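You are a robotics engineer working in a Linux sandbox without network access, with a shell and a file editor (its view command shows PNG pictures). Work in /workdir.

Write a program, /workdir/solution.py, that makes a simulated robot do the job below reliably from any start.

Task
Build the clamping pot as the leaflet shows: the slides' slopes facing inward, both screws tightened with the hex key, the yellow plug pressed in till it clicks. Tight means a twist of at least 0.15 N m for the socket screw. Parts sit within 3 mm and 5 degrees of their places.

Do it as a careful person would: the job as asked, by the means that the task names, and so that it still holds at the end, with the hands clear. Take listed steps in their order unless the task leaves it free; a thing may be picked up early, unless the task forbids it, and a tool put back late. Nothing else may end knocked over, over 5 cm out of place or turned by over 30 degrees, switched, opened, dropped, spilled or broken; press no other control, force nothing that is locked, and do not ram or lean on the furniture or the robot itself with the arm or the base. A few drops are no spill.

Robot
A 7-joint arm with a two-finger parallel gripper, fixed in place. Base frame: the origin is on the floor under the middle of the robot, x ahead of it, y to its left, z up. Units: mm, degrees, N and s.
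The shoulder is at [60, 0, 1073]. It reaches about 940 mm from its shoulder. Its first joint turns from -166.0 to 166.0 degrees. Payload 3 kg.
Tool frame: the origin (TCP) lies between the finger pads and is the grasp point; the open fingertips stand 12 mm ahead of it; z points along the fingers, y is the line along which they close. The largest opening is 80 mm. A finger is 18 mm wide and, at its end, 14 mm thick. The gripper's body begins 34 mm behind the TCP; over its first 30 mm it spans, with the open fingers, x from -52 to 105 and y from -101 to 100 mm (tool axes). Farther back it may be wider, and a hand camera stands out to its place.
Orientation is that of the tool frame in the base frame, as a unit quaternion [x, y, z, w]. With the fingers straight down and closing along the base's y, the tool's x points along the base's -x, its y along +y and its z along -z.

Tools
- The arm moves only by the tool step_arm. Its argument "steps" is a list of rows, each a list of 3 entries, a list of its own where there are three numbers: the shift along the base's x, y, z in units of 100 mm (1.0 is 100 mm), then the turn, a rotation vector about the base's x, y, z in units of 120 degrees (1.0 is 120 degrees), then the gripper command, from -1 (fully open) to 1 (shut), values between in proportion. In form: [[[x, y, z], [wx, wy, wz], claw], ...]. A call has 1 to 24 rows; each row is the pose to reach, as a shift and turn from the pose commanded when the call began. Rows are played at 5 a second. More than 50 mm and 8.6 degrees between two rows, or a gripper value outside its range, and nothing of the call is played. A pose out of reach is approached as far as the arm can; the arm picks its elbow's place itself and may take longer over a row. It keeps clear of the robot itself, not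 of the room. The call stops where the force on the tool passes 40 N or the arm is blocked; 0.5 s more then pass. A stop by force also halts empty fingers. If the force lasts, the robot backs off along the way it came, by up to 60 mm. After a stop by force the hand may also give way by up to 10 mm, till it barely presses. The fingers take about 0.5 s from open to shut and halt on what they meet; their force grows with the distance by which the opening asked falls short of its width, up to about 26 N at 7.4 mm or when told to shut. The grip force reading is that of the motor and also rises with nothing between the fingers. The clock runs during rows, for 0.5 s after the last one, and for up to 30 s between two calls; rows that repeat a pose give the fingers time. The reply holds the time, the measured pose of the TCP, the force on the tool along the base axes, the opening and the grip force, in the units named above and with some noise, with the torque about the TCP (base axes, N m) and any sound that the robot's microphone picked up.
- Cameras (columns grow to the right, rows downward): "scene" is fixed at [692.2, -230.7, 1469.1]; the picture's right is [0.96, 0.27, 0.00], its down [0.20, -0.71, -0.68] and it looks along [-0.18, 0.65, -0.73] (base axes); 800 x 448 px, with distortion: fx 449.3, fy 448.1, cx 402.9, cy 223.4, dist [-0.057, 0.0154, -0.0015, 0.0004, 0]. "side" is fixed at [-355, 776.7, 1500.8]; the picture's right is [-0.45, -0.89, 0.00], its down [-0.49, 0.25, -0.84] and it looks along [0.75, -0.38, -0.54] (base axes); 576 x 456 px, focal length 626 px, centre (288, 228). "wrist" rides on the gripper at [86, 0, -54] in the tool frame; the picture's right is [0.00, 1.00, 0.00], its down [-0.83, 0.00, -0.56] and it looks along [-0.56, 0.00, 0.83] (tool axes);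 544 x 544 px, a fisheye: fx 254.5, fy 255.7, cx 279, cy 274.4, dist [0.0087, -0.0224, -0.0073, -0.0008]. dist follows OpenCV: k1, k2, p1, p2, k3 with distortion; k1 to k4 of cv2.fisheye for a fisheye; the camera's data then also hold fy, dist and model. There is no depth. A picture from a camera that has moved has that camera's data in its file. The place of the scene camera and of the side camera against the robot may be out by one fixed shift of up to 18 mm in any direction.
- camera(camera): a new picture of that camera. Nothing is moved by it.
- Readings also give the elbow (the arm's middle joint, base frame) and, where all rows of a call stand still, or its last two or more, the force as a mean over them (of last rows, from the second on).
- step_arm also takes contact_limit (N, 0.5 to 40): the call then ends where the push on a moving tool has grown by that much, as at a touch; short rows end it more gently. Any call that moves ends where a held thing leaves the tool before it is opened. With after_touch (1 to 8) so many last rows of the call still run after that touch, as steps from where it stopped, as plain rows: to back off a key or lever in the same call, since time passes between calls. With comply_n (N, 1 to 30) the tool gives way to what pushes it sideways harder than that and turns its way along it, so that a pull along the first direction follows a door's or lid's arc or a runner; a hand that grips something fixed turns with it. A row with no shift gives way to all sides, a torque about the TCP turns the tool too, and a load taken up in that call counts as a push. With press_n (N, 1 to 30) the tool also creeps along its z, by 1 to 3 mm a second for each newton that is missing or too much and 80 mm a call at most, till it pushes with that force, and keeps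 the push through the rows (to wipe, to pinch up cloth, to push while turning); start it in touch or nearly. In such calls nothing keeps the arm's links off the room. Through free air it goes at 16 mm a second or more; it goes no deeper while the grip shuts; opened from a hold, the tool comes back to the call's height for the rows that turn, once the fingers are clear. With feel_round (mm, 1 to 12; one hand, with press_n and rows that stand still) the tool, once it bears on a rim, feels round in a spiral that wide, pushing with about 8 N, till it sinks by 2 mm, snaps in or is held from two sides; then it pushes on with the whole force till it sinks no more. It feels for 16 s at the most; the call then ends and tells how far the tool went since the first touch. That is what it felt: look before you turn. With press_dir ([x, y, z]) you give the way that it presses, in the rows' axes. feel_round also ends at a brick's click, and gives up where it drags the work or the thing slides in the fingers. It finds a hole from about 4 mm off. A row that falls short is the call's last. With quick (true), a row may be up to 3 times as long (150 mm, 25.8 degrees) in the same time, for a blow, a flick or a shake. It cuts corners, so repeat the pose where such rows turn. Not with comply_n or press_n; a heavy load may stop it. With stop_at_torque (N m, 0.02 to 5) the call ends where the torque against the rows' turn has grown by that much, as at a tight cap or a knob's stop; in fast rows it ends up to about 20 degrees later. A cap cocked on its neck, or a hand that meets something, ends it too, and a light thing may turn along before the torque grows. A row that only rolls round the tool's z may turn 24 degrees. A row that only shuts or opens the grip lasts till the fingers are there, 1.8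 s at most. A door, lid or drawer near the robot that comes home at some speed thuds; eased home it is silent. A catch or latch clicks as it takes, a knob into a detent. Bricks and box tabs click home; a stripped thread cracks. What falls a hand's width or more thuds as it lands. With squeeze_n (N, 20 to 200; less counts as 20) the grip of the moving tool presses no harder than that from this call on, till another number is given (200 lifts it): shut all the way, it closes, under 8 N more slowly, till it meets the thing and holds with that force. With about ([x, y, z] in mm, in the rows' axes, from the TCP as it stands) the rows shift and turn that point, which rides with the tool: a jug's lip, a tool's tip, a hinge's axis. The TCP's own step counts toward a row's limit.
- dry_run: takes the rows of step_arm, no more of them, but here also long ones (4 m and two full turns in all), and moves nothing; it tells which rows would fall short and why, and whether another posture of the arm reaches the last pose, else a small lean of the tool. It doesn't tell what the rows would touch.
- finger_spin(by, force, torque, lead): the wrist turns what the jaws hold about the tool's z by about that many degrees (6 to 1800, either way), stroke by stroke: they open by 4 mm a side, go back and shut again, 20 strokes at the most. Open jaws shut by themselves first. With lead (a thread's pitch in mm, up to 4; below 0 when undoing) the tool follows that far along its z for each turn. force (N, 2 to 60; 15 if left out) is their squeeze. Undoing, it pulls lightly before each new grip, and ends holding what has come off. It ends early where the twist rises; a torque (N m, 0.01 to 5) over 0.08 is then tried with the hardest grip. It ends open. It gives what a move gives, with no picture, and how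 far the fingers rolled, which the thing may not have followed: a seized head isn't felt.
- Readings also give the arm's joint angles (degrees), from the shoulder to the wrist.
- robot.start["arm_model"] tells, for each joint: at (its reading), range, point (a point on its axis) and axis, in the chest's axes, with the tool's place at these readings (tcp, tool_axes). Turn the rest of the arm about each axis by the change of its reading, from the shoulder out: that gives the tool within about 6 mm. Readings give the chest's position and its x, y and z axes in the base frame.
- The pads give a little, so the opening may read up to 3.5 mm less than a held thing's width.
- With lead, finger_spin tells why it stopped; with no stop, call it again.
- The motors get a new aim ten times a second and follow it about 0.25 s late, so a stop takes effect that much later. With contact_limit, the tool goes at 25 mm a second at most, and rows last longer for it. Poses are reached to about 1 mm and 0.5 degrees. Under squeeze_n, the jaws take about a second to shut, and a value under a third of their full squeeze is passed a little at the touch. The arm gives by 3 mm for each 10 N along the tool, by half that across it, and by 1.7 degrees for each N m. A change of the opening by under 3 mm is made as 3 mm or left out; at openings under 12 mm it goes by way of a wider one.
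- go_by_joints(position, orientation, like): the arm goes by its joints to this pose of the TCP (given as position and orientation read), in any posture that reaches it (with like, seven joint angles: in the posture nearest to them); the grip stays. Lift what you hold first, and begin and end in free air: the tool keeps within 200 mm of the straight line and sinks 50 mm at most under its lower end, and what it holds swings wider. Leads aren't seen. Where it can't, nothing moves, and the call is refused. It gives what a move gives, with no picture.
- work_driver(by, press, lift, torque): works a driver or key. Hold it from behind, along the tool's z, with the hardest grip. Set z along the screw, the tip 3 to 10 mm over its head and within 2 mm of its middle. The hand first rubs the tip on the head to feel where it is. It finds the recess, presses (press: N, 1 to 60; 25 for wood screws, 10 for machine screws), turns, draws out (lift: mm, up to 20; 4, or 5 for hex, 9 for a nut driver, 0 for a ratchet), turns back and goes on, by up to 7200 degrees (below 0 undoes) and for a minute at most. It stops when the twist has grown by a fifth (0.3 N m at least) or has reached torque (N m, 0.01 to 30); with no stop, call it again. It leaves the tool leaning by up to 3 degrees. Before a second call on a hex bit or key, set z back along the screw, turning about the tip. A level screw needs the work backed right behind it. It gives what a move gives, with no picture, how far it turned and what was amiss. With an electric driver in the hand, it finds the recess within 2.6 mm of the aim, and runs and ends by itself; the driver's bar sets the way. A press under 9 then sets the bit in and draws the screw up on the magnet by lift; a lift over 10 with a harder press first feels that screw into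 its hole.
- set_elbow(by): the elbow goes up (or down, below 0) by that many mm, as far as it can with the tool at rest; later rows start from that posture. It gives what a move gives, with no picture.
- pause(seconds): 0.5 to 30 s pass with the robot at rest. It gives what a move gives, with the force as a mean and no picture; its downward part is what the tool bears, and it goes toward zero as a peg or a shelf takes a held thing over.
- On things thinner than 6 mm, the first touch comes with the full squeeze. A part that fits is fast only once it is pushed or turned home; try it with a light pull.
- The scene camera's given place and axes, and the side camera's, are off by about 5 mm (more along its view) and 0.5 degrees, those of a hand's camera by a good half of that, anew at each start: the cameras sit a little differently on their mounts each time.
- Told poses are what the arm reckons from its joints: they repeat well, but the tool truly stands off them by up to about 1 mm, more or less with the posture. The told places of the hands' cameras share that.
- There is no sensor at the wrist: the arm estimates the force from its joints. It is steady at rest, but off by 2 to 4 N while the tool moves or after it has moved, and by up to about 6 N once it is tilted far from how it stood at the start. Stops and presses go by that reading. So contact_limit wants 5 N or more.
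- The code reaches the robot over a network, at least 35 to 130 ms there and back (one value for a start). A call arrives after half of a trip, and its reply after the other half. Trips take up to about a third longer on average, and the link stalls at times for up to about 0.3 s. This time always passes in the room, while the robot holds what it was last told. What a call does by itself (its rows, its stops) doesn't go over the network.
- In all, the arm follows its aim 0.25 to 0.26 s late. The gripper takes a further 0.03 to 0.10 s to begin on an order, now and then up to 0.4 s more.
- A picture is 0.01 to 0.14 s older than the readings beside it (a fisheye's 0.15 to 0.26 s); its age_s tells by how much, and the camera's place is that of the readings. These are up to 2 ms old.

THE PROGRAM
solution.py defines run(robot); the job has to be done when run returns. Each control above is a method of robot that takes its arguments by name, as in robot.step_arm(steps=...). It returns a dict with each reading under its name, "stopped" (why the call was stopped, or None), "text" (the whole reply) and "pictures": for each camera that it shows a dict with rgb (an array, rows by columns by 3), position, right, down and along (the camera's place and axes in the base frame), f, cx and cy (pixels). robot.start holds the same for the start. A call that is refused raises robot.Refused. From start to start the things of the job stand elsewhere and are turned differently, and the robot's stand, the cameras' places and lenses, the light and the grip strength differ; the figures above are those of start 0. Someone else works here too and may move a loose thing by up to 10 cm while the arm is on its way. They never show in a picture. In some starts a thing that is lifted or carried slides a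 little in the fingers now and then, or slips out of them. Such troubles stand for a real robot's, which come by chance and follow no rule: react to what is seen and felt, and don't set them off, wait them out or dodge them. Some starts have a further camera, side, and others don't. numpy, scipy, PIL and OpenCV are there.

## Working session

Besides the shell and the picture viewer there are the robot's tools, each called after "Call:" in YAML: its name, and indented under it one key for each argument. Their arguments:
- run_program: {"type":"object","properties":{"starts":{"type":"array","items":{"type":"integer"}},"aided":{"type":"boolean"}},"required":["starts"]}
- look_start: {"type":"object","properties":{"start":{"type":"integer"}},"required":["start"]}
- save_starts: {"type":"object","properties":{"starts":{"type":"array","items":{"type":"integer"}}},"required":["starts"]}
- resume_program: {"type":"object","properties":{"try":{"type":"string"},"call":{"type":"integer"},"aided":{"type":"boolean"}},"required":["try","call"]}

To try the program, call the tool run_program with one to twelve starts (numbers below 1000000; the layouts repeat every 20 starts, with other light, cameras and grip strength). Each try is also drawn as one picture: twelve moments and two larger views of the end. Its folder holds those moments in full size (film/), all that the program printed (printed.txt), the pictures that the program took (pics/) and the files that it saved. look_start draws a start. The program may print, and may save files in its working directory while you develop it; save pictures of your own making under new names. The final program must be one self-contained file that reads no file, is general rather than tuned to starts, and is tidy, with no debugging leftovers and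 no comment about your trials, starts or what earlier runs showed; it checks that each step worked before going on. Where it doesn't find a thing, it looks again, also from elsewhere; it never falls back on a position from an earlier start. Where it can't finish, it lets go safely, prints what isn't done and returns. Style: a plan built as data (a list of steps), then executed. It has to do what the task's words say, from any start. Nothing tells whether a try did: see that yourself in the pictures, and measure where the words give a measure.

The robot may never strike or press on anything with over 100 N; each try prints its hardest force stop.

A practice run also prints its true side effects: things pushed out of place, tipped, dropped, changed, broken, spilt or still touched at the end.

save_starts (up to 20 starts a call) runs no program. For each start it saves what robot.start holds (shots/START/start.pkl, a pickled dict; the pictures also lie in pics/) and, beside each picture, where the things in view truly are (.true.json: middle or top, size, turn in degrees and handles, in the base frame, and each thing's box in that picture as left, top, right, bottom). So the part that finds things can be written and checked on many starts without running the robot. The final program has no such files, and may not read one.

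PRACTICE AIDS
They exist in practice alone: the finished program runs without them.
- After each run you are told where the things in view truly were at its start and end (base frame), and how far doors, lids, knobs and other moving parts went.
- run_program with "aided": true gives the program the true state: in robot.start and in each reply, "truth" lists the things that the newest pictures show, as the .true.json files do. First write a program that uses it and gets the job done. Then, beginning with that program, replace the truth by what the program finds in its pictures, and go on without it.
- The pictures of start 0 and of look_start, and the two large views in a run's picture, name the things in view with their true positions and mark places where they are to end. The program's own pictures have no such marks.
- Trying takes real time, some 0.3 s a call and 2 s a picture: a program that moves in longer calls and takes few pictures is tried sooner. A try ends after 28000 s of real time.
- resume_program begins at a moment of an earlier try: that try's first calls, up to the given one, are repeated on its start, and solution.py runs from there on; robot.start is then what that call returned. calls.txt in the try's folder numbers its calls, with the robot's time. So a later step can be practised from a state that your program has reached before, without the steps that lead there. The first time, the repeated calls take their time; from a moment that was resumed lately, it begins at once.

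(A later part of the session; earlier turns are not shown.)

```bash
cd /workdir && cat src/10_geometry.py src/20_shapes.py
```

```text
"""Builds the clamping pot: finds the kit, fits its parts in the leaflet's order and checks each one.

Lengths are in mm and angles in degrees. A pose is a 4 x 4 matrix in the robot's base frame.
"""
import collections
import contextlib
import functools
import itertools
from dataclasses import dataclass, replace
from typing import Callable

import cv2
import numpy as np
from scipy import ndimage
from scipy.spatial import ConvexHull
from scipy.spatial.transform import Rotation

# ---------------------------------------------------------------- geometry

X, Y, Z = np.eye(3)


def unit(v):
    return v / (np.linalg.norm(v, axis=-1, keepdims=True) + 1e-12)


def wrap(angle, period=360.0):
    return (angle + period / 2) % period - period / 2


def heading(v):
    return np.degrees(np.arctan2(v[1], v[0]))


def level(angle):
    """The level unit vector with this heading."""
    return np.array([np.cos(np.radians(angle)), np.sin(np.radians(angle)), 0.0])


def angle_between(a, b):
    return np.degrees(np.arccos(np.clip(unit(a) @ unit(b), -1, 1)))


def turn(vector):
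    """The rotation matrix of a rotation vector."""
    return cv2.Rodrigues(np.radians(np.asarray(vector, float)))[0]


def turn_of(matrix):
    return Rotation.from_matrix(matrix[:3, :3]).as_rotvec(degrees=True)


def swing(a, b):
    """The shortest rotation that takes direction a to direction b."""
    axis = np.cross(a, b)
    if np.linalg.norm(axis) < 1e-9:
        axis = np.cross(a, X if abs(unit(a)[0]) < 0.9 else Y)
    return turn(unit(axis) * angle_between(a, b))


def pose_of(position=(0, 0, 0), rotation=None):
    pose = np.eye(4)
    pose[:3, 3] = position
    if rotation is not None:
        pose[:3, :3] = rotation
    return pose


def upright(position, yaw=0.0):
    return pose_of(position, turn(Z * yaw))


def inverse(pose):
    return pose_of(-pose[:3, :3].T @ pose[:3, 3], pose[:3, :3].T)


def carry(pose, points):
    return np.asarray(points, float) @ pose[:3, :3].T + pose[:3, 3]


def shifted(pose, shift):
    return pose_of(pose[:3, 3] + shift, pose[:3, :3])


def nudged(pose, change):
    """The pose after a shift (change[:3]) and a turn about its own origin (change[3:])."""
    return pose_of(pose[:3, 3] + change[:3], turn(change[3:]) @ pose[:3, :3])


def change_between(start, end):
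    return np.r_[end[:3, 3] - start[:3, 3], turn_of(end[:3, :3] @ start[:3, :3].T)]


def ring(radius, count, centre=(0, 0, 0)):
    angles = (np.arange(count) + 0.5) * 2 * np.pi / count
    return np.c_[np.cos(angles), np.sin(angles), 0 * angles] * radius + centre


def box(xs, ys, zs):
    return np.array(list(itertools.product(xs, ys, zs)), float)


def drum(radius, low, high, chamfer=0.0):
    rims = {(radius - chamfer, low), (radius, low + chamfer), (radius, high - chamfer), (radius - chamfer, high)}
    return np.vstack([ring(r, 16 if radius < 10 else 32, Z * z) for r, z in sorted(rims)])


def along(a, b, step):
    count = max(1, int(round(np.linalg.norm(b - a) / step)))
    return a + (b - a) * ((np.arange(count) + 0.5) / count)[:, None]


class Solid:
    """A convex body."""

    def __init__(self, corners):
        hull = ConvexHull(corners)
        self.corners = hull.points[hull.vertices]
        self.planes, face = np.unique(hull.equations.round(5), axis=0, return_inverse=True)
        self.middle = (self.corners.min(0) + self.corners.max(0)) / 2
        self.radius = np.linalg.norm(self.corners - self.middle, axis=1).max()
        self.ridges = [(*hull.points[np.delete(hull.simplices[i], k)], (face.flat[i], face.flat[j]))
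                       for (i, k), j in np.ndenumerate(hull.neighbors)
                       if i < j and hull.equations[i, :3] @ hull.equations[j, :3] < 0.9999]

    def gaps(self, points):
        """How far each point lies outside each face."""
        return points @ self.planes[:, :3].T + self.planes[:, 3]

    def hides(self, points, eye, margin):
        """Whether the body, grown by margin, stands between each point and the eye."""
        hidden = np.zeros(len(points), bool)
        beside = np.linalg.norm(self.middle - eye) ** 2 - (unit(points - eye) @ (self.middle - eye)) ** 2
        near = beside < (self.radius + 2 * abs(margin)) ** 2
        if near.any():
            start = self.gaps(points[near]) - margin
            rate = self.gaps(eye) - margin - start + 1e-12
            crossing = -start / rate
            enters = np.where(rate < 0, crossing, 0).max(1, initial=0)
            hidden[near] = enters < np.where(rate > 0, crossing, 1).min(1, initial=1)
        return hidden

    def tops(self, pose, points):
        """The height of the body's top over each of the points, which lie at height 0; 0 where it is not there."""
        gaps, rate = self.gaps(carry(inverse(pose), points)), self.planes[:, :3] @ pose[2, :3] + 1e-9
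        top = (-gaps[..., rate > 0] / rate[rate > 0]).min(-1)
        return top * (top >= (-gaps[..., rate < 0] / rate[rate < 0]).max(-1))


class Shape:
    """A rigid thing in its own axes: convex bodies, and the edges that a camera can see on it."""

    def __init__(self, step=2.0):
        self.step = step
        self.solids, self.outlines = [], []
        self.points, self.tangents = np.zeros((2, 0, 3))

    @property
    def corners(self):
        return np.vstack([solid.corners for solid in self.solids])

    def body(self, corners):
        self.solids.append(Solid(corners))
        return self

    def outlined(self, corners):
        """A body whose outline shows, wherever it is seen from."""
        solid = self.body(corners).solids[-1]
        samples = [(point, unit(b - a), faces) for a, b, faces in solid.ridges for point in along(a, b, self.step)]
        self.outlines.append((solid, *map(np.array, zip(*samples))))
        return self

    def line(self, a, b):
        a, b = np.array(a, float), np.array(b, float)
        points = along(a, b, self.step)
        return self.edge(points, np.tile(unit(b - a), (len(points), 1)))

    def circle(self, radius, centre):
        points = ring(radius, max(16, int(2 * np.pi * radius / self.step)))
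        return self.edge(points + centre, unit(np.cross(Z, points)))

    def edge(self, points, tangents):
        self.points, self.tangents = np.vstack([self.points, points]), np.vstack([self.tangents, tangents])
        return self

    def hides(self, pose, points, eye, margin):
        back = inverse(pose)
        points, eye = carry(back, points), carry(back, eye)
        return np.any([solid.hides(points, eye, margin) for solid in self.solids], axis=0)

    def edges_from(self, eye, outline_only=False):
        """Points and tangents of the edges that show from the eye. An outline runs with the body on its left."""
        points, tangents = ([], []) if outline_only else ([self.points], [self.tangents])
        for solid, spots, ways, faces in self.outlines:
            facing = solid.gaps(eye)[faces] > 0
            spots, ways = (array[facing[:, 0] != facing[:, 1]] for array in (spots, ways))
            points.append(spots)
            tangents.append(ways * np.sign((np.cross(spots - eye, ways) * (spots - solid.middle)).sum(1))[:, None])
        points, tangents = np.vstack(points), np.vstack(tangents)
        shown = ~self.hides(np.eye(4), points, eye, -0.12)
        if outline_only:
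            shown &= ~self.hides(np.eye(4), points + 60 * unit(points - eye), eye, -0.4)
        return points[shown], tangents[shown]


class Room:
    """Things that the hand has to keep clear of."""

    def __init__(self, things):
        self.bodies = [(carry(thing.pose, solid.corners), solid.planes[:, :3] @ thing.pose[:3, :3].T, thing.pose[:3, :3].T)
                       for thing in things for solid in thing.shape.solids]
        self.low, self.high = (np.array([end(body[0], 0) for body in self.bodies]) for end in (np.min, np.max))

    def clearance(self, shape, pose, sweep, enough):
        """The least gap, up to enough, between the things and a shape that is shifted from its pose by sweep."""
        for solid in shape.solids:
            corners = carry(pose, solid.corners)
            corners = np.vstack([corners, corners + sweep])
            apart = np.maximum(self.low - corners.max(0), corners.min(0) - self.high).max(1)
            for index in np.flatnonzero(apart < enough):
                others, normals, axes = self.bodies[index]
                edges = np.vstack([axes, pose[:3, :3].T, sweep])
                across = unit(np.cross(edges[:, None], edges[3:]).reshape(-1, 3))
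                ways = np.vstack([normals, solid.planes[:, :3] @ pose[:3, :3].T, across]).T
                ours, theirs = corners @ ways, others @ ways
                enough = min(enough, np.maximum(ours.min(0) - theirs.max(0), theirs.min(0) - ours.max(0)).max())
                if enough <= 0:
                    return 0.0
        return enough


# ---------------------------------------------------------------- the things and their sizes

BENCH_GUESS = 740.0          # the height at which the first look for the kit is aimed
HOUSING_HEIGHT, TRAY_HEIGHT, MAT_HEIGHT = 44.5, 24.0, 12.0
HOLE = 32.5                  # the dowel and screw holes lie at (+-HOLE, +-HOLE)
DOWEL_HOLES = [(HOLE, HOLE), (-HOLE, -HOLE)]
SCREW_HOLES = [(HOLE, -HOLE), (-HOLE, HOLE)]
COVER_DISC, COVER_HEIGHT = 17.5, 31.5
TRAY_HOLES = [(-52, -68.3), (-12, -68.3), (-52, -112), (-12, -112)]
PLUG_POCKET, KEY_HOLDER = (50, -112), (50.2, -58.2)
KEY_GRIP, KEY_DEPTH = 97.0, 42.0        # from the key's tip to the middle of its handle, and to the holder's mouth
OWN_SPACE = 205.0            # farther than this beyond the middle of the mat, the bench belongs to another job
LEAFLET_UP = turn(X * -30) @ Z
LEAFLET_PICTURES = [(-94.6, 34.5, 52), (105.7, 26, 52)]      # the middles of the two blue covers in its lowest row


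def housing_shape():
    """Its origin is the middle of its top face."""
    shape = Shape(2.5).body(drum(65, -HOUSING_HEIGHT, 0)).circle(65, (0, 0, 0))
    shape.body(box((-85, 85), (-75, 75), (-HOUSING_HEIGHT, 12 - HOUSING_HEIGHT)))
    for quarter in range(4):
        arm = turn(Z * 90 * quarter)
        for a, b in (((17, 8.2), (58, 8.2)), ((17, -8.2), (58, -8.2)), ((59.45, -7), (59.45, 7))):
            shape.line(arm @ (*a, 0), arm @ (*b, 0))
    for hole in DOWEL_HOLES:
        shape.circle(7.5, (*hole, 0))
    return shape


def slab_shape(width, length, height):
    """Its origin is the middle of its top face."""
    shape = Shape(6).body(box((-width / 2, width / 2), (-length / 2, length / 2), (-height, 0)))
    for side in (-0.5, 0.5):
        shape.line((side * width, 7 - length / 2, 0), (side * width, length / 2 - 7, 0))
        shape.line((7 - width / 2, side * length, 0), (width / 2 - 7, side * length, 0))
    return shape


def tray_shape():
    shape = slab_shape(160, 280, TRAY_HEIGHT).body(drum(8, 0, 24) + (*KEY_HOLDER, 0))
    for hole in TRAY_HOLES:
        shape.circle(4.5, (*hole, 0))
    return shape


def leaflet_shape():
    """Its origin is the middle of its foot, and it leans back toward y, where the room ends."""
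    face = np.array([X * x + LEAFLET_UP * up for x in (-212, 212) for up in (0, 308)])
    shape = Shape(8).body(np.vstack([face, face[1::2] * (1, 1, 0)])).body(box((-700, 700), (170, 600), (0, 600)))
    for a, b in ((0, 1), (0, 2), (2, 3)):
        shape.line(face[a], face[b])
    return shape


def cover_shape():
    """Its origin is the middle of its underside."""
    shape = Shape(2.5).outlined(drum(65, 0, COVER_DISC)).outlined(drum(27, COVER_DISC, COVER_HEIGHT))
    for hole in DOWEL_HOLES:
        shape.circle(7.5, (*hole, COVER_DISC)).circle(4.2, (*hole, COVER_DISC))
    for hole in SCREW_HOLES:
        shape.circle(4.5, (*hole, COVER_DISC))
    return shape.circle(15.25, (0, 0, COVER_HEIGHT)).circle(27, (0, 0, COVER_HEIGHT))


def slide_shape():
    """Its origin is the middle of its box, and its slope looks along -x."""
    profile = ((11, -8), (11, 8), (-1, 8), (-11, -2), (-11, -8))
    shape = Shape(1.5).outlined([(x, y, z) for x, z in profile for y in (-8, 8)])
    for a, b, _ in shape.solids[0].ridges:
        shape.line(a, b)
    return shape


def handle_shape():
    """The orange part of the key. The origin is the key's tip, and the handle lies along x."""
    handle = [box((-x, x), (-y, y), (KEY_GRIP - z, KEY_GRIP + z)) for x, y, z in ((38, 5, 5), (34, 9, 6), (34, 6, 9))]
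    return Shape(2.0).outlined(np.vstack(handle)).outlined(drum(6.5, 76, 89))


@functools.lru_cache(maxsize=None)
def hand_shape(opening):
    """The two fingers and the hand's body, in the tool's axes."""
    shape = Shape()
    for side in (1, -1):
        def at(xs, ys, zs):
            return box(xs, side * (opening / 2 + np.array(ys)), zs)
        shape.body(at((-9, 9), (0, 14), (-6, 12)))
        shape.body(np.vstack([at((-9, 9), (8, 14), (-6,)), at((-10.5, 10.5), (14, 26.5), (-22,)),
                              at((-10.5, 10.5), (3, 26.5), (-34,))]))
    return shape.body(np.vstack([box((-21, 21), (-102, 102), (-100, -34)), box((-30, 30), (-35, 35), (-100,))]))


def bulk_shape():
    """The hand's body, its box, its camera and the flange, in the tool's axes."""
    camera = [(x, y, z) for x, z in ((97, -46), (111, -66), (89, -82), (74, -61)) for y in (-16, 16)]
    shape = Shape().body(box((-21, 21), (-102, 102), (-100, -34))).body(box((-52, -21), (-22, 22), (-100, -49)))
    return shape.body(np.vstack([camera, box((21,), (-16, 16), (-110, -62))])).body(drum(56, -265, -100))


def wrist_shape():
    """What stands out behind the flange, with x toward the shoulder."""
    return Shape().body([(*(r * level(a))[:2], z) for r, z in ((110, -155), (150, -210), (110, -265)) for a in range(-90, 91, 30)])


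BULK, WRIST = bulk_shape(), wrist_shape()
HOUSING, TRAY, MAT = housing_shape(), tray_shape(), slab_shape(130, 205, MAT_HEIGHT)
LEAFLET, COVER, SLIDE, HANDLE = leaflet_shape(), cover_shape(), slide_shape(), handle_shape()
KEY = handle_shape().outlined(drum(3.2, 0, 76.5, 0.5))
KEY_TIP = Shape(0.8).outlined(drum(3.2, 0, 20, 0.5))
BUSH = Shape(1.5).outlined(drum(14.7, 0, 30, 1.0)).circle(10.9, (0, 0, 30))
SPRING = Shape(1.5).outlined(drum(8, -10.2, 10.2, 1.0))
PIN = Shape(1.0).outlined(drum(4, 0, 30, 1.4))
SCREW = Shape(1.0).outlined(drum(3.6, 0, 26, 1.2)).outlined(drum(6.5, 24.8, 32.8, 0.5))
PLUG = Shape(2.0).outlined(drum(15, 0, 9, 1.0)).outlined(drum(19.3, 8.5, 19, 1.2))


def patch(shape, xs, ys, zs):
    """The points of a millimetre grid between these bounds that lie in the shape."""
    points = box(*(np.linspace(min(ends), max(ends), int(np.ptp(ends)) + 1) for ends in (xs, ys, zs)))
    return points[np.any([solid.gaps(points).max(1) < 0 for solid in shape.solids], axis=0)]


def turns(step, flip_at=None):
    """The poses in which a round part looks the same; with flip_at, also upside down about that height."""
    flips = [np.eye(4)] + ([] if flip_at is None else [pose_of(2 * flip_at * Z, turn(180 * Y))])
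    return [upright((0, 0, 0), yaw) @ flip for yaw in range(0, 360, step) for flip in flips]


@dataclass
class Pinch:
    """Two opposite sides by which a part can be held, and the points midway between them that the pads can cover."""
    axis: np.ndarray
    width: float
    patch: np.ndarray


@dataclass(eq=False)
class Kind:
    name: str
    shape: Shape
    colour: str = None
    count: int = 1
    rests: list = ()        # the ways it can lie, the handiest first: what points down, and what turn it takes to look the same
    nests: list = ()        # its poses in the tray's holes
    pinches: list = ()
    twins: list = (np.eye(4),)
    tips: list = ()         # how far off a rest it may be let go, and still drop into it
    sill: float = 0.0       # how high above its underside the fingertips have to stay
    crisp: bool = True      # whether it has sharp edges to fit, or only a coloured outline
    greens: list = ()       # points of it that are green
    painted: Shape = None   # the part of it that has the colour, if that is not the whole

    def __post_init__(self):
        self.painted = self.painted or self.shape
        corners = self.painted.corners
        self.middle = (corners.min(0) + corners.max(0)) / 2
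        self.radius = np.linalg.norm(corners - self.middle, axis=1).max()
        self.grain = np.degrees(4 / self.radius)        # the least turn that is worth telling apart

    def resting(self, down, place=(0, 0, 0), yaw=0.0):
        """Its pose when it lies with that direction down and its middle over the place."""
        rotation = turn(Z * yaw) @ swing(np.array(down, float), -Z)
        lowest = (self.shape.corners @ rotation[2]).min()
        return pose_of(place - (rotation @ self.middle) * (1, 1, 0) - Z * lowest, rotation)


@dataclass(eq=False)
class Thing:
    kind: Kind
    pose: np.ndarray
    score: float = 1.0      # how well it matched the pictures

    @property
    def shape(self):
        return self.kind.shape

    @property
    def middle(self):
        return carry(self.pose, self.kind.middle)

    @property
    def corners(self):
        return carry(self.pose, self.shape.corners)

    @property
    def rest(self):
        """The number of the rest that it is nearest to."""
        downs = np.array([-(self.pose @ twin)[2, :3] for twin in self.kind.twins])
        return int(np.argmax([(downs @ unit(down)).max() for down, _ in self.kind.rests] or [0]))


STANDING = (-Z, 0)
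KINDS = {kind.name: kind for kind in (
    Kind("bench", Shape().body(box((-2000, 2000), (-2000, 2000), (-30, 0)))),
    Kind("other job", Shape().body(box((0, 600), (-400, 400), (0, 90)))),
    Kind("housing", HOUSING), Kind("tray", TRAY, "cream"), Kind("mat", MAT, "dark"), Kind("leaflet", LEAFLET),
    Kind("cover", COVER, "blue", rests=[(-Z, 180)], twins=turns(180),
         pinches=[Pinch(level(yaw), 54, patch(COVER, [0], [0], [18.5, 31])) for yaw in range(0, 180, 30)],
         greens=np.vstack([ring(6, 12, (*hole, COVER_DISC)) for hole in DOWEL_HOLES])),
    Kind("key", KEY, "orange", rests=[(Y - 0.06 * Z, 360)], twins=turns(180), painted=HANDLE,
         nests=[upright((*KEY_HOLDER, -18), yaw) for yaw in range(0, 180, 5)],
         pinches=[Pinch(X, 6.5, patch(KEY, [0], [0], [34, 62]))]),
    Kind("plug", PLUG, "yellow", rests=[STANDING, (X, 360), (Z, 0)], twins=turns(15), tips=(-12, 12), crisp=False,
         nests=[upright((*PLUG_POCKET, -7))], pinches=[Pinch(Y, 38, patch(PLUG, [0], [0], [9.5, 18]))]),
    Kind("bush", BUSH, "black", rests=[STANDING, (X, 180)], twins=turns(15, 15),
         pinches=[Pinch(Y, 30, patch(BUSH, [0], [0], [1, 29]))]),
    Kind("slide", SLIDE, "yellow", 4, rests=[(down, 360) for down in (-Z, X, Y, -Y, Z, Z - X)], tips=(-30, -15, 15, 30),
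         pinches=[Pinch(Y, 16, patch(SLIDE, [-10.5, 10.5], [0], [-7.5, 7.5])),
                  Pinch(Z, 16, patch(SLIDE, [-0.5, 10.5], [-7.5, 7.5], [0])),
                  Pinch(X, 22, patch(SLIDE, [0], [-7.5, 7.5], [-7.5, -2.5]))]),
    Kind("spring", SPRING, "red", 4, rests=[(X, 180), STANDING], twins=turns(15, 0), crisp=False, sill=5.0,
         pinches=[Pinch(Y, 16, patch(SPRING, [0], [0], [-9, 9])), Pinch(Z, 20.5, patch(SPRING, [-7, 7], [-7, 7], [0]))]),
    Kind("screw", SCREW, "black", 2, rests=[(X - 0.14 * Z, 360), (Z, 0), STANDING], twins=turns(15), tips=(-8, 8),
         nests=[upright((*hole, -18)) for hole in TRAY_HOLES[:2]],
         pinches=[Pinch(Y, 13, patch(SCREW, [0], [0], [25.5, 32.5])), Pinch(Y, 8, patch(SCREW, [0], [0], [5, 24])),
                  Pinch(Z, 33, patch(SCREW, [-2, 2], [-2, 2], [16.5]))]),
    Kind("pin", PIN, None, 2, rests=[STANDING, (X, 180)], twins=turns(15, 15),
         nests=[upright((*hole, -18)) for hole in TRAY_HOLES[2:]],
         pinches=[Pinch(Y, 8, patch(PIN, [0], [0], [1.5, 28.5])), Pinch(Z, 30, patch(PIN, [-2, 2], [-2, 2], [15]))]),
)}
```

```bash
cd /workdir && cat src/30_vision.py src/40_arm.py
```

```text
# ---------------------------------------------------------------- pictures

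class View:
    """One picture with its camera. For the wrist camera, mount is the camera's pose in the tool's axes."""

    def __init__(self, picture, tool=None, opening=80.0, mount=None):
        self.image = picture["rgb"]
        self.focal = np.array([picture["f"], picture.get("fy", picture["f"])])
        self.centre = np.array([picture["cx"], picture["cy"]])
        self.fisheye = picture.get("model") == "fisheye"
        self.dist = np.array(picture.get("dist", np.zeros(5)), float)
        axes = np.array([picture["right"], picture["down"], picture["along"]], float).T
        self.told = pose_of(picture["position"], Rotation.from_matrix(axes).as_matrix())
        self.tool, self.opening = tool, opening
        self.pose = self.told if mount is None else tool @ mount

    @property
    def eye(self):
        return self.pose[:3, 3]

    def lens(self, points):
        """Pixels of points given in the camera's axes."""
        k = self.dist
        if self.fisheye:
            radius = np.hypot(points[..., 0], points[..., 1]) + 1e-9
            angle = np.minimum(np.arctan2(radius, points[..., 2]), 1.3)
            square = angle * angle
            bent = angle * (1 + square * (k[0] + square * (k[1] + square * (k[2] + square * k[3]))))
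            return points[..., :2] * (bent / radius)[..., None] * self.focal + self.centre
        x, y = np.moveaxis(points[..., :2] / np.maximum(points[..., 2:], 1e-3), -1, 0)
        r2 = x * x + y * y
        gain = 1 + np.polyval([k[4], k[1], k[0], 0], np.minimum(r2, 2))
        return np.stack([x * gain + 2 * k[2] * x * y + k[3] * (r2 + 2 * x * x),
                         y * gain + k[2] * (r2 + 2 * y * y) + 2 * k[3] * x * y], -1) * self.focal + self.centre

    def project(self, points):
        return self.lens((points - self.eye) @ self.pose[:3, :3])

    def within(self, pixels, border=8):
        size = np.array(self.image.shape[1::-1])
        inside = ((pixels > border) & (pixels < size - 1 - border)).all(-1)
        return inside & (np.linalg.norm(pixels - self.centre, axis=-1) < size[0] / 2 - border) if self.fisheye else inside

    def shows(self, points, things=(), margin=1.0):
        """Whether each point is in the picture and not behind the hand or one of the things."""
        shown = self.within(self.project(points))
        if self.tool is not None:
            back = inverse(self.tool)
            local, eye = carry(back, points), carry(back, self.eye)
            for solid in hand(self.opening).solids:
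                shown &= ~solid.hides(local, eye, min(margin, 1.0))
        for thing in things:
            shown &= ~thing.shape.hides(thing.pose, points, self.eye, margin)
        return shown

    def sample(self, image, points):
        return sample(image, self.project(points))

    @functools.lru_cache(maxsize=6)
    def smooth(self):
        return cv2.GaussianBlur(self.image.astype(np.float32), (0, 0), 0.7)

    @functools.lru_cache(maxsize=30)
    def mask(self, colour):
        """How much each pixel has of that colour, from 0 to 1. The picture's light grey parts count as white."""
        pixels = self.smooth()[::6, ::6].reshape(-1, 3)
        grey = pixels[(np.ptp(pixels, axis=1) < 0.2 * pixels.max(1)) & (pixels.min(1) > 25)]
        white = np.median(grey / grey.mean(1, keepdims=True), axis=0) * np.percentile(grey.mean(1), 65)
        return COLOURS[colour](*(plane / float(full) for plane, full in zip(cv2.split(self.smooth()), white)))


def ramp(value, low, high):
    return np.clip((value - low) / (high - low), 0, 1)


def against_ground(light):
    """The brightness as a share of what it would be without small dark things."""
    return (light + 0.03) / (cv2.morphologyEx(light, cv2.MORPH_CLOSE, np.ones((71, 71))) + 0.03)


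def above_ground(light):
    """By what share small bright things are brighter than what is around them."""
    light = cv2.GaussianBlur(light, (0, 0), 1.0)
    return (light - cv2.morphologyEx(light, cv2.MORPH_OPEN, cv2.getStructuringElement(cv2.MORPH_ELLIPSE, (19, 19)))) / (light + 0.3)


COLOURS = {
    "yellow": lambda r, g, b: ramp((np.minimum(r, g) - b) / (g + 0.12), 0.24, 0.44) * ramp(g / (r + 0.01), 0.5, 0.6),
    "red": lambda r, g, b: ramp((r - np.maximum(g, b)) / (r + 0.12), 0.25, 0.45) * ramp((g - b) / (r + 0.12), 0.2, 0.1),
    "orange": lambda r, g, b: ramp((r - g) / (r + 0.12), 0.3, 0.45) * ramp((g - b) / (r + 0.12), 0.06, 0.14),
    "blue": lambda r, g, b: ramp((b - r) / (b + 0.12), 0.2, 0.45) * ramp((b - g) / (b + 0.12), 0.05, 0.2),
    "green": lambda r, g, b: ramp((g - (r + b) / 2) / (g + 0.12), 0.05, 0.25) * ramp((g - r) / (g + 0.12), 0.02, 0.12),
    "cream": lambda r, g, b: ramp((r - b) / (r + 0.12), 0.05, 0.11) * ramp((r - b) / (r + 0.12), 0.45, 0.35),
    "dark": lambda r, g, b: ramp(np.maximum(np.maximum(r, g), b), 0.75, 0.55),
    "black": lambda r, g, b: ramp(against_ground(np.maximum(np.maximum(r, g), b)), 0.72, 0.18),
    "shiny": lambda r, g, b: ramp(above_ground(b), 0.04, 0.2) * ramp(np.minimum(r, g) / (b + 0.01), 0.6, 0.8),
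}


def hand(opening):
    return hand_shape(round(2 * opening) / 2)


def sample(image, pixels):
    """The image's values at any array of pixels."""
    flat = np.clip(pixels, -9, 9999).reshape(-1, 2).astype(np.float32)
    rows = np.pad(flat, ((0, 1024 - len(flat) % 1024), (0, 0))).reshape(-1, 1024, 2)
    values = cv2.remap(image, rows, None, cv2.INTER_LINEAR).reshape(-1, *image.shape[2:])
    return values[:len(flat)].reshape(*pixels.shape[:-1], *image.shape[2:])


def grid(centre, reach, step):
    """A level square of points around centre, indexed [y, x]."""
    offsets = np.arange(-reach, reach + step / 2, step)
    xs, ys = np.meshgrid(offsets, offsets)
    return np.stack([xs, ys, 0 * xs], -1) + centre


def peaks(score, least, spacing):
    """Indices of the local maxima above least, the highest first."""
    found = []
    tops = np.argwhere((score == ndimage.maximum_filter(score, 3)) & (score > least))
    for index in sorted(tops, key=lambda i: -score[tuple(i)]):
        if all(np.hypot(*(index - other)) > spacing for other in found):
            found.append(index)
    return [tuple(index) for index in found]


# ---------------------------------------------------------------- fitting shapes to edges

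@dataclass
class Edges:
    """Points of a shape's edges, and the lines in one picture on which they were found."""
    points: np.ndarray
    pixels: np.ndarray
    normals: np.ndarray
    weights: np.ndarray

    def misses(self, view, in_camera):
        """In pixels, for each of several poses in the camera's axes."""
        points = self.points @ in_camera[:, :3, :3].transpose(0, 2, 1) + in_camera[:, None, :3, 3]
        return ((view.lens(points) - self.pixels) * self.normals).sum(-1)

    def slopes(self, view, in_camera, changed):
        """The misses, and how they grow toward each of the slightly changed poses."""
        misses = self.misses(view, np.array([in_camera, *changed]))
        return misses[0], (misses[1:] - misses[0]).T

    def trust(self, misses, window):
        return self.weights / (1 + (misses / max(0.5, window / 4)) ** 2) ** 2


def outline(view, shape, pose, things, outline_only):
    """The shape's edges that show in the view: their points, their pixels, and the ways along and across them."""
    points, tangents = shape.edges_from(carry(inverse(pose), view.eye), outline_only)
    shown = view.shows(carry(pose, points), things)
    points, tangents = points[shown], tangents[shown]
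    pixels = view.project(carry(pose, points))
    forward = unit(view.project(carry(pose, points + 0.1 * tangents)) - pixels)
    return points, pixels, forward, forward[:, ::-1] * (-1, 1)


def find_edges(view, shape, pose, window, things=(), colour=None):
    """Looks up to window pixels to both sides of each edge of the shape for a step in the picture.

    With a colour, it looks along the outline for the place where that colour ends.
    """
    points, pixels, forward, normals = outline(view, shape, pose, things, colour is not None)
    offsets = np.arange(-window - 1.5, window + 1.6, 0.5)
    lines = pixels[:, None] + offsets[:, None] * normals[:, None]
    image = view.smooth() if colour is None else view.mask(colour)
    profile = sample(image, np.array([lines + side * forward[:, None] for side in (-1, 0, 1)])).mean(0)
    rise = profile[:, 2:] - profile[:, :-2]
    if colour is None:
        grey = rise.mean(2, keepdims=True)
        steep = np.sqrt(grey[..., 0] ** 2 + 2 * ((rise - grey) ** 2).sum(2))
    else:
        steep = np.maximum(-25 * rise, 0)
    crest = (steep[:, 1:-1] >= steep[:, :-2]) & (steep[:, 1:-1] > steep[:, 2:])
    offsets = offsets[2:-2]
    best = np.argmax(crest * np.sqrt(steep[:, 1:-1]) * np.exp(-0.7 * (offsets / window) ** 2), axis=1)
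    rows = np.arange(len(points))
    before, top, after = (steep[rows, best + i] for i in range(3))
    found = offsets[best] + 0.25 * (before - after) / np.minimum(before - 2 * top + after, -1e-6)
    weights = crest[rows, best] * ramp(top, 1.2, 5)
    return Edges(points, pixels + normals * np.clip(found, -99, 99)[:, None], normals, weights)


EDGE_NOISE = 0.7     # pixels
PROBES = 0.01 * np.eye(6)


def fit(shape, pose, views, spread, windows=(5, 3, 2, 1.5), things=(), colour=None):
    """Moves the shape onto the edges in the views. Returns its pose and the share of edges that agree.

    spread tells how far the pose may be out, along and about the base's axes.
    """
    stiffness = np.diag(1 / np.square(spread))
    guess, agree = pose, np.zeros(1)
    corners = carry(pose, np.vstack([shape.corners, shape.points, *(spots[::3] for _, spots, _, _ in shape.outlines)]))
    hiders = [[thing for thing in things if thing.shape.hides(thing.pose, corners, view.eye, 4).any()] for view in views]
    for window in windows:
        found = [(view, find_edges(view, shape, pose, window, near, colour)) for view, near in zip(views, hiders)]
        for _ in range(3):
            matrix, pull, agree = stiffness.copy(), stiffness @ change_between(pose, guess), []
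            changed = [nudged(pose, probe) for probe in PROBES]
            for view, edges in found:
                back = inverse(view.pose)
                misses, slopes = edges.slopes(view, back @ pose, [back @ other for other in changed])
                weighted = slopes.T * edges.trust(misses, window) / (0.01 * EDGE_NOISE ** 2)
                matrix += weighted @ slopes / 0.01
                pull -= weighted @ misses
                agree.append(edges.weights * np.exp(-0.5 * (misses / 0.8) ** 2))
            pose = nudged(pose, np.linalg.solve(matrix, pull))
    agree = np.concatenate(agree)
    return pose, agree.sum() / max(len(agree), 12)


def calibrate(views, sightings, mount):
    """Finds the wrist camera's true mount together with the housing's pose, from views all round it.

    sightings holds the housing's pose as each view alone gives it. Every view may also be a little
    out by itself, as the arm's reckoning is.
    """
    housing = sightings[0]
    spread = np.r_[5, 5, 5, 0.5, 0.5, 0.5, 20, 20, 20, 0.02, 0.02, 20, np.tile([0.3] * 3 + [0.06] * 3, len(views))]
    state = np.zeros(len(spread))

    def in_camera(view, own):
        return inverse(nudged(view.tool @ nudged(mount, own[:6]), own[12:])) @ nudged(housing, own[6:12])

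    found = [find_edges(view, HOUSING, sighting, 1.5) for view, sighting in zip(views, sightings)]
    for window in (200, 100, 20, 8, 4, 2, 2, 2):
        matrix, pull, agree = np.diag(1 / spread ** 2), -state / spread ** 2, []
        for i, (view, edges) in enumerate(zip(views, found)):
            slot = np.r_[:12, 12 + 6 * i:18 + 6 * i]
            changed = [in_camera(view, state[slot] + probe) for probe in 0.01 * np.eye(18)]
            misses, slopes = edges.slopes(view, in_camera(view, state[slot]), changed)
            weighted = slopes.T * edges.trust(misses, window) / (0.01 * EDGE_NOISE ** 2)
            matrix[np.ix_(slot, slot)] += weighted @ slopes / 0.01
            pull[slot] -= weighted @ misses
            agree.append(np.mean(edges.weights * np.exp(-0.5 * (misses / 0.8) ** 2)))
        state += np.linalg.solve(matrix, pull)
    return nudged(mount, state[:6]), nudged(housing, state[6:12]), min(agree)


# ---------------------------------------------------------------- the arm

DOWN = np.diag([-1.0, 1.0, -1.0])
SHOULDER = np.array([60.0, 0.0, 1073.0])
UPPER_ARM, FOREARM = 326.6, 392.8
LEAST_BEND = -26.0       # of the wrist
GIVE = np.array([0.15, 0.15, 0.3])      # mm for each newton
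YAW_RANGE = (-105.0, 195.0)      # of the tool, against the direction in which the arm points


def tool_turn(yaw, tilt=0.0, roll=0.0):
    """Fingers down, the camera looking along yaw. A positive tilt lifts the camera's side."""
    return turn(Z * yaw) @ turn(Y * tilt) @ turn(X * roll) @ DOWN


def lean_and_yaw(pose):
    """The tool's lean off the vertical (a rotation vector), and its yaw as the wrist joint has to count it."""
    lean = swing(-Z, pose[:3, 2])
    bearing = heading(pose[:3, 3] - 210 * pose[:3, 2] - SHOULDER)
    yaw = heading((lean.T @ pose[:3, :3] @ DOWN)[:, 0])
    return turn_of(lean), bearing + 45 + wrap(yaw - bearing - 45), bearing


def strain(pose):
    """Roughly how far the pose lies beyond what the arm reaches with ease; below zero it is within."""
    _, yaw, bearing = lean_and_yaw(pose)
    wrist = pose[:3, 3] - 210 * pose[:3, 2] - SHOULDER
    ahead = wrist @ pose[:3, 2]
    aside = np.sqrt(max(wrist @ wrist - ahead ** 2, 0)) - 88
    stretch = np.hypot(aside, ahead)
    forearm = np.arccos(np.clip((FOREARM ** 2 + stretch ** 2 - UPPER_ARM ** 2) / (2 * FOREARM * stretch), -1, 1))
    bend = np.degrees(np.arctan2(aside, ahead) - forearm) - 12
    return max(stretch - 708, 330 - stretch, 2 * (LEAST_BEND - bend), YAW_RANGE[0] - yaw + bearing, yaw - bearing - YAW_RANGE[1])


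def between(start, end, step=45.0):
    """Poses from start (left out) to end, turning the way round that the wrist allows."""
    (lean0, yaw0, _), (lean1, yaw1, _) = lean_and_yaw(start), lean_and_yaw(end)
    shift = end[:3, 3] - start[:3, 3]
    count = int(np.ceil(max(1e-3, np.linalg.norm(shift) / step, (np.linalg.norm(lean1 - lean0) + abs(yaw1 - yaw0)) / 8)))
    return [pose_of(start[:3, 3] + share * shift,
                    turn(lean0 + share * (lean1 - lean0)) @ tool_turn(yaw0 + share * (yaw1 - yaw0)))
            for share in np.arange(1, count + 1) / count]


class Arm:
    """Drives the robot to absolute poses and keeps its last readings."""

    def __init__(self, robot):
        self.robot, self.heard = robot, ""
        self.read(robot.start)
        self.aim, self.adrift = self.pose, True
        self.claw = float(np.clip(1 - self.opening / 40, -1, 1))
        self.first_picture = robot.start["pictures"]["wrist"]
        self.mount = inverse(self.pose) @ View(self.first_picture).told

    def read(self, reply):
        self.reply, self.text, self.stopped = reply, reply["text"], reply["stopped"]
        self.pose = pose_of(reply["position"], Rotation.from_quat(reply["orientation"]).as_matrix())
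        self.opening, self.force = reply["gripper_width"], np.array(reply["force"], float)
        self.heard += "".join(line for line in self.text.splitlines() if line.startswith("heard"))

    def rows(self, poses):
        rows, last = [], np.zeros(3)
        for pose in poses:
            change = change_between(self.aim, pose)
            last = min((change[3:] + extra * unit(change[3:]) for extra in (0, -360)), key=lambda way: np.linalg.norm(way - last))
            rows.append([(change[:3] / 100).tolist(), (last / 120).tolist(), self.claw])
        return rows

    def play(self, poses, **options):
        """Goes through the poses. Returns whether it came to the last one without a stop."""
        for first in range(0, len(poses), 24):
            batch = poses[first:first + 24]
            self.read(self.robot.step_arm(steps=self.rows(batch), **options))
            if self.stopped or "out of reach" in self.text or "press_n" in options:
                self.lose_aim()
                return False
            self.aim = batch[-1]
            at_rest = len(batch) > 1 and batch[-2] is batch[-1] and np.linalg.norm(self.force) < 5
            if at_rest and self.adrift and np.linalg.norm(self.pose[:3, 3] - self.aim[:3, 3]) > 0.8:
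                self.aim = self.pose
            self.adrift &= not at_rest
        return True

    def lose_aim(self):
        """After a call that ends by itself, the aim is only known from where the tool is and how hard it presses."""
        pressing = np.linalg.norm(self.force) > 4 and "now the measured one" not in self.text
        self.aim, self.adrift = shifted(self.pose, -GIVE * self.force * pressing), True

    def move(self, *poses, step=45.0, settle=1, **options):
        path = [self.aim]
        for pose in poses:
            path += between(path[-1], pose, step)
        return self.play(path[1:] + path[-1:] * settle, **options)

    def creep(self, *poses):
        """Goes slowly, and only till the tool touches something."""
        return self.move(*poses, step=2.0, contact_limit=8)

    def reaches(self, *poses):
        path = [self.aim]
        for pose in poses:
            steps = between(path[-1], pose)
            path += steps[::-(len(steps) // (24 // len(poses)) + 1)][::-1]
        return "fall short" not in self.robot.dry_run(steps=self.rows(path[1:]))["text"]

    def raise_elbow(self):
        """Leaning the tool swings the elbow aside, where it would stay."""
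        if abs(level(lean_and_yaw(self.pose)[2] + 90) @ (self.reply["elbow"] - SHOULDER)) > 130:
            self.read(self.robot.set_elbow(by=250))

    def grip(self, opening):
        claw = float(np.clip(1 - opening / 40, -1, 1))
        if claw != self.claw:
            self.claw = claw
            self.play([self.aim] * 2)

    def look(self):
        return View(self.robot.camera(camera="wrist")["pictures"]["wrist"], self.pose, self.opening, self.mount)

    def view_from(self, tool):
        """What the camera would have in sight with the open hand at that pose."""
        return View(self.first_picture, tool, 80.0, self.mount)

    def pose_to_see(self, target, yaw, tilt, distance):
        """The tool pose that has the target in the middle of the wrist picture."""
        rotation = tool_turn(yaw, tilt)
        return pose_of(target - rotation @ carry(self.mount, Z * distance), rotation)
```

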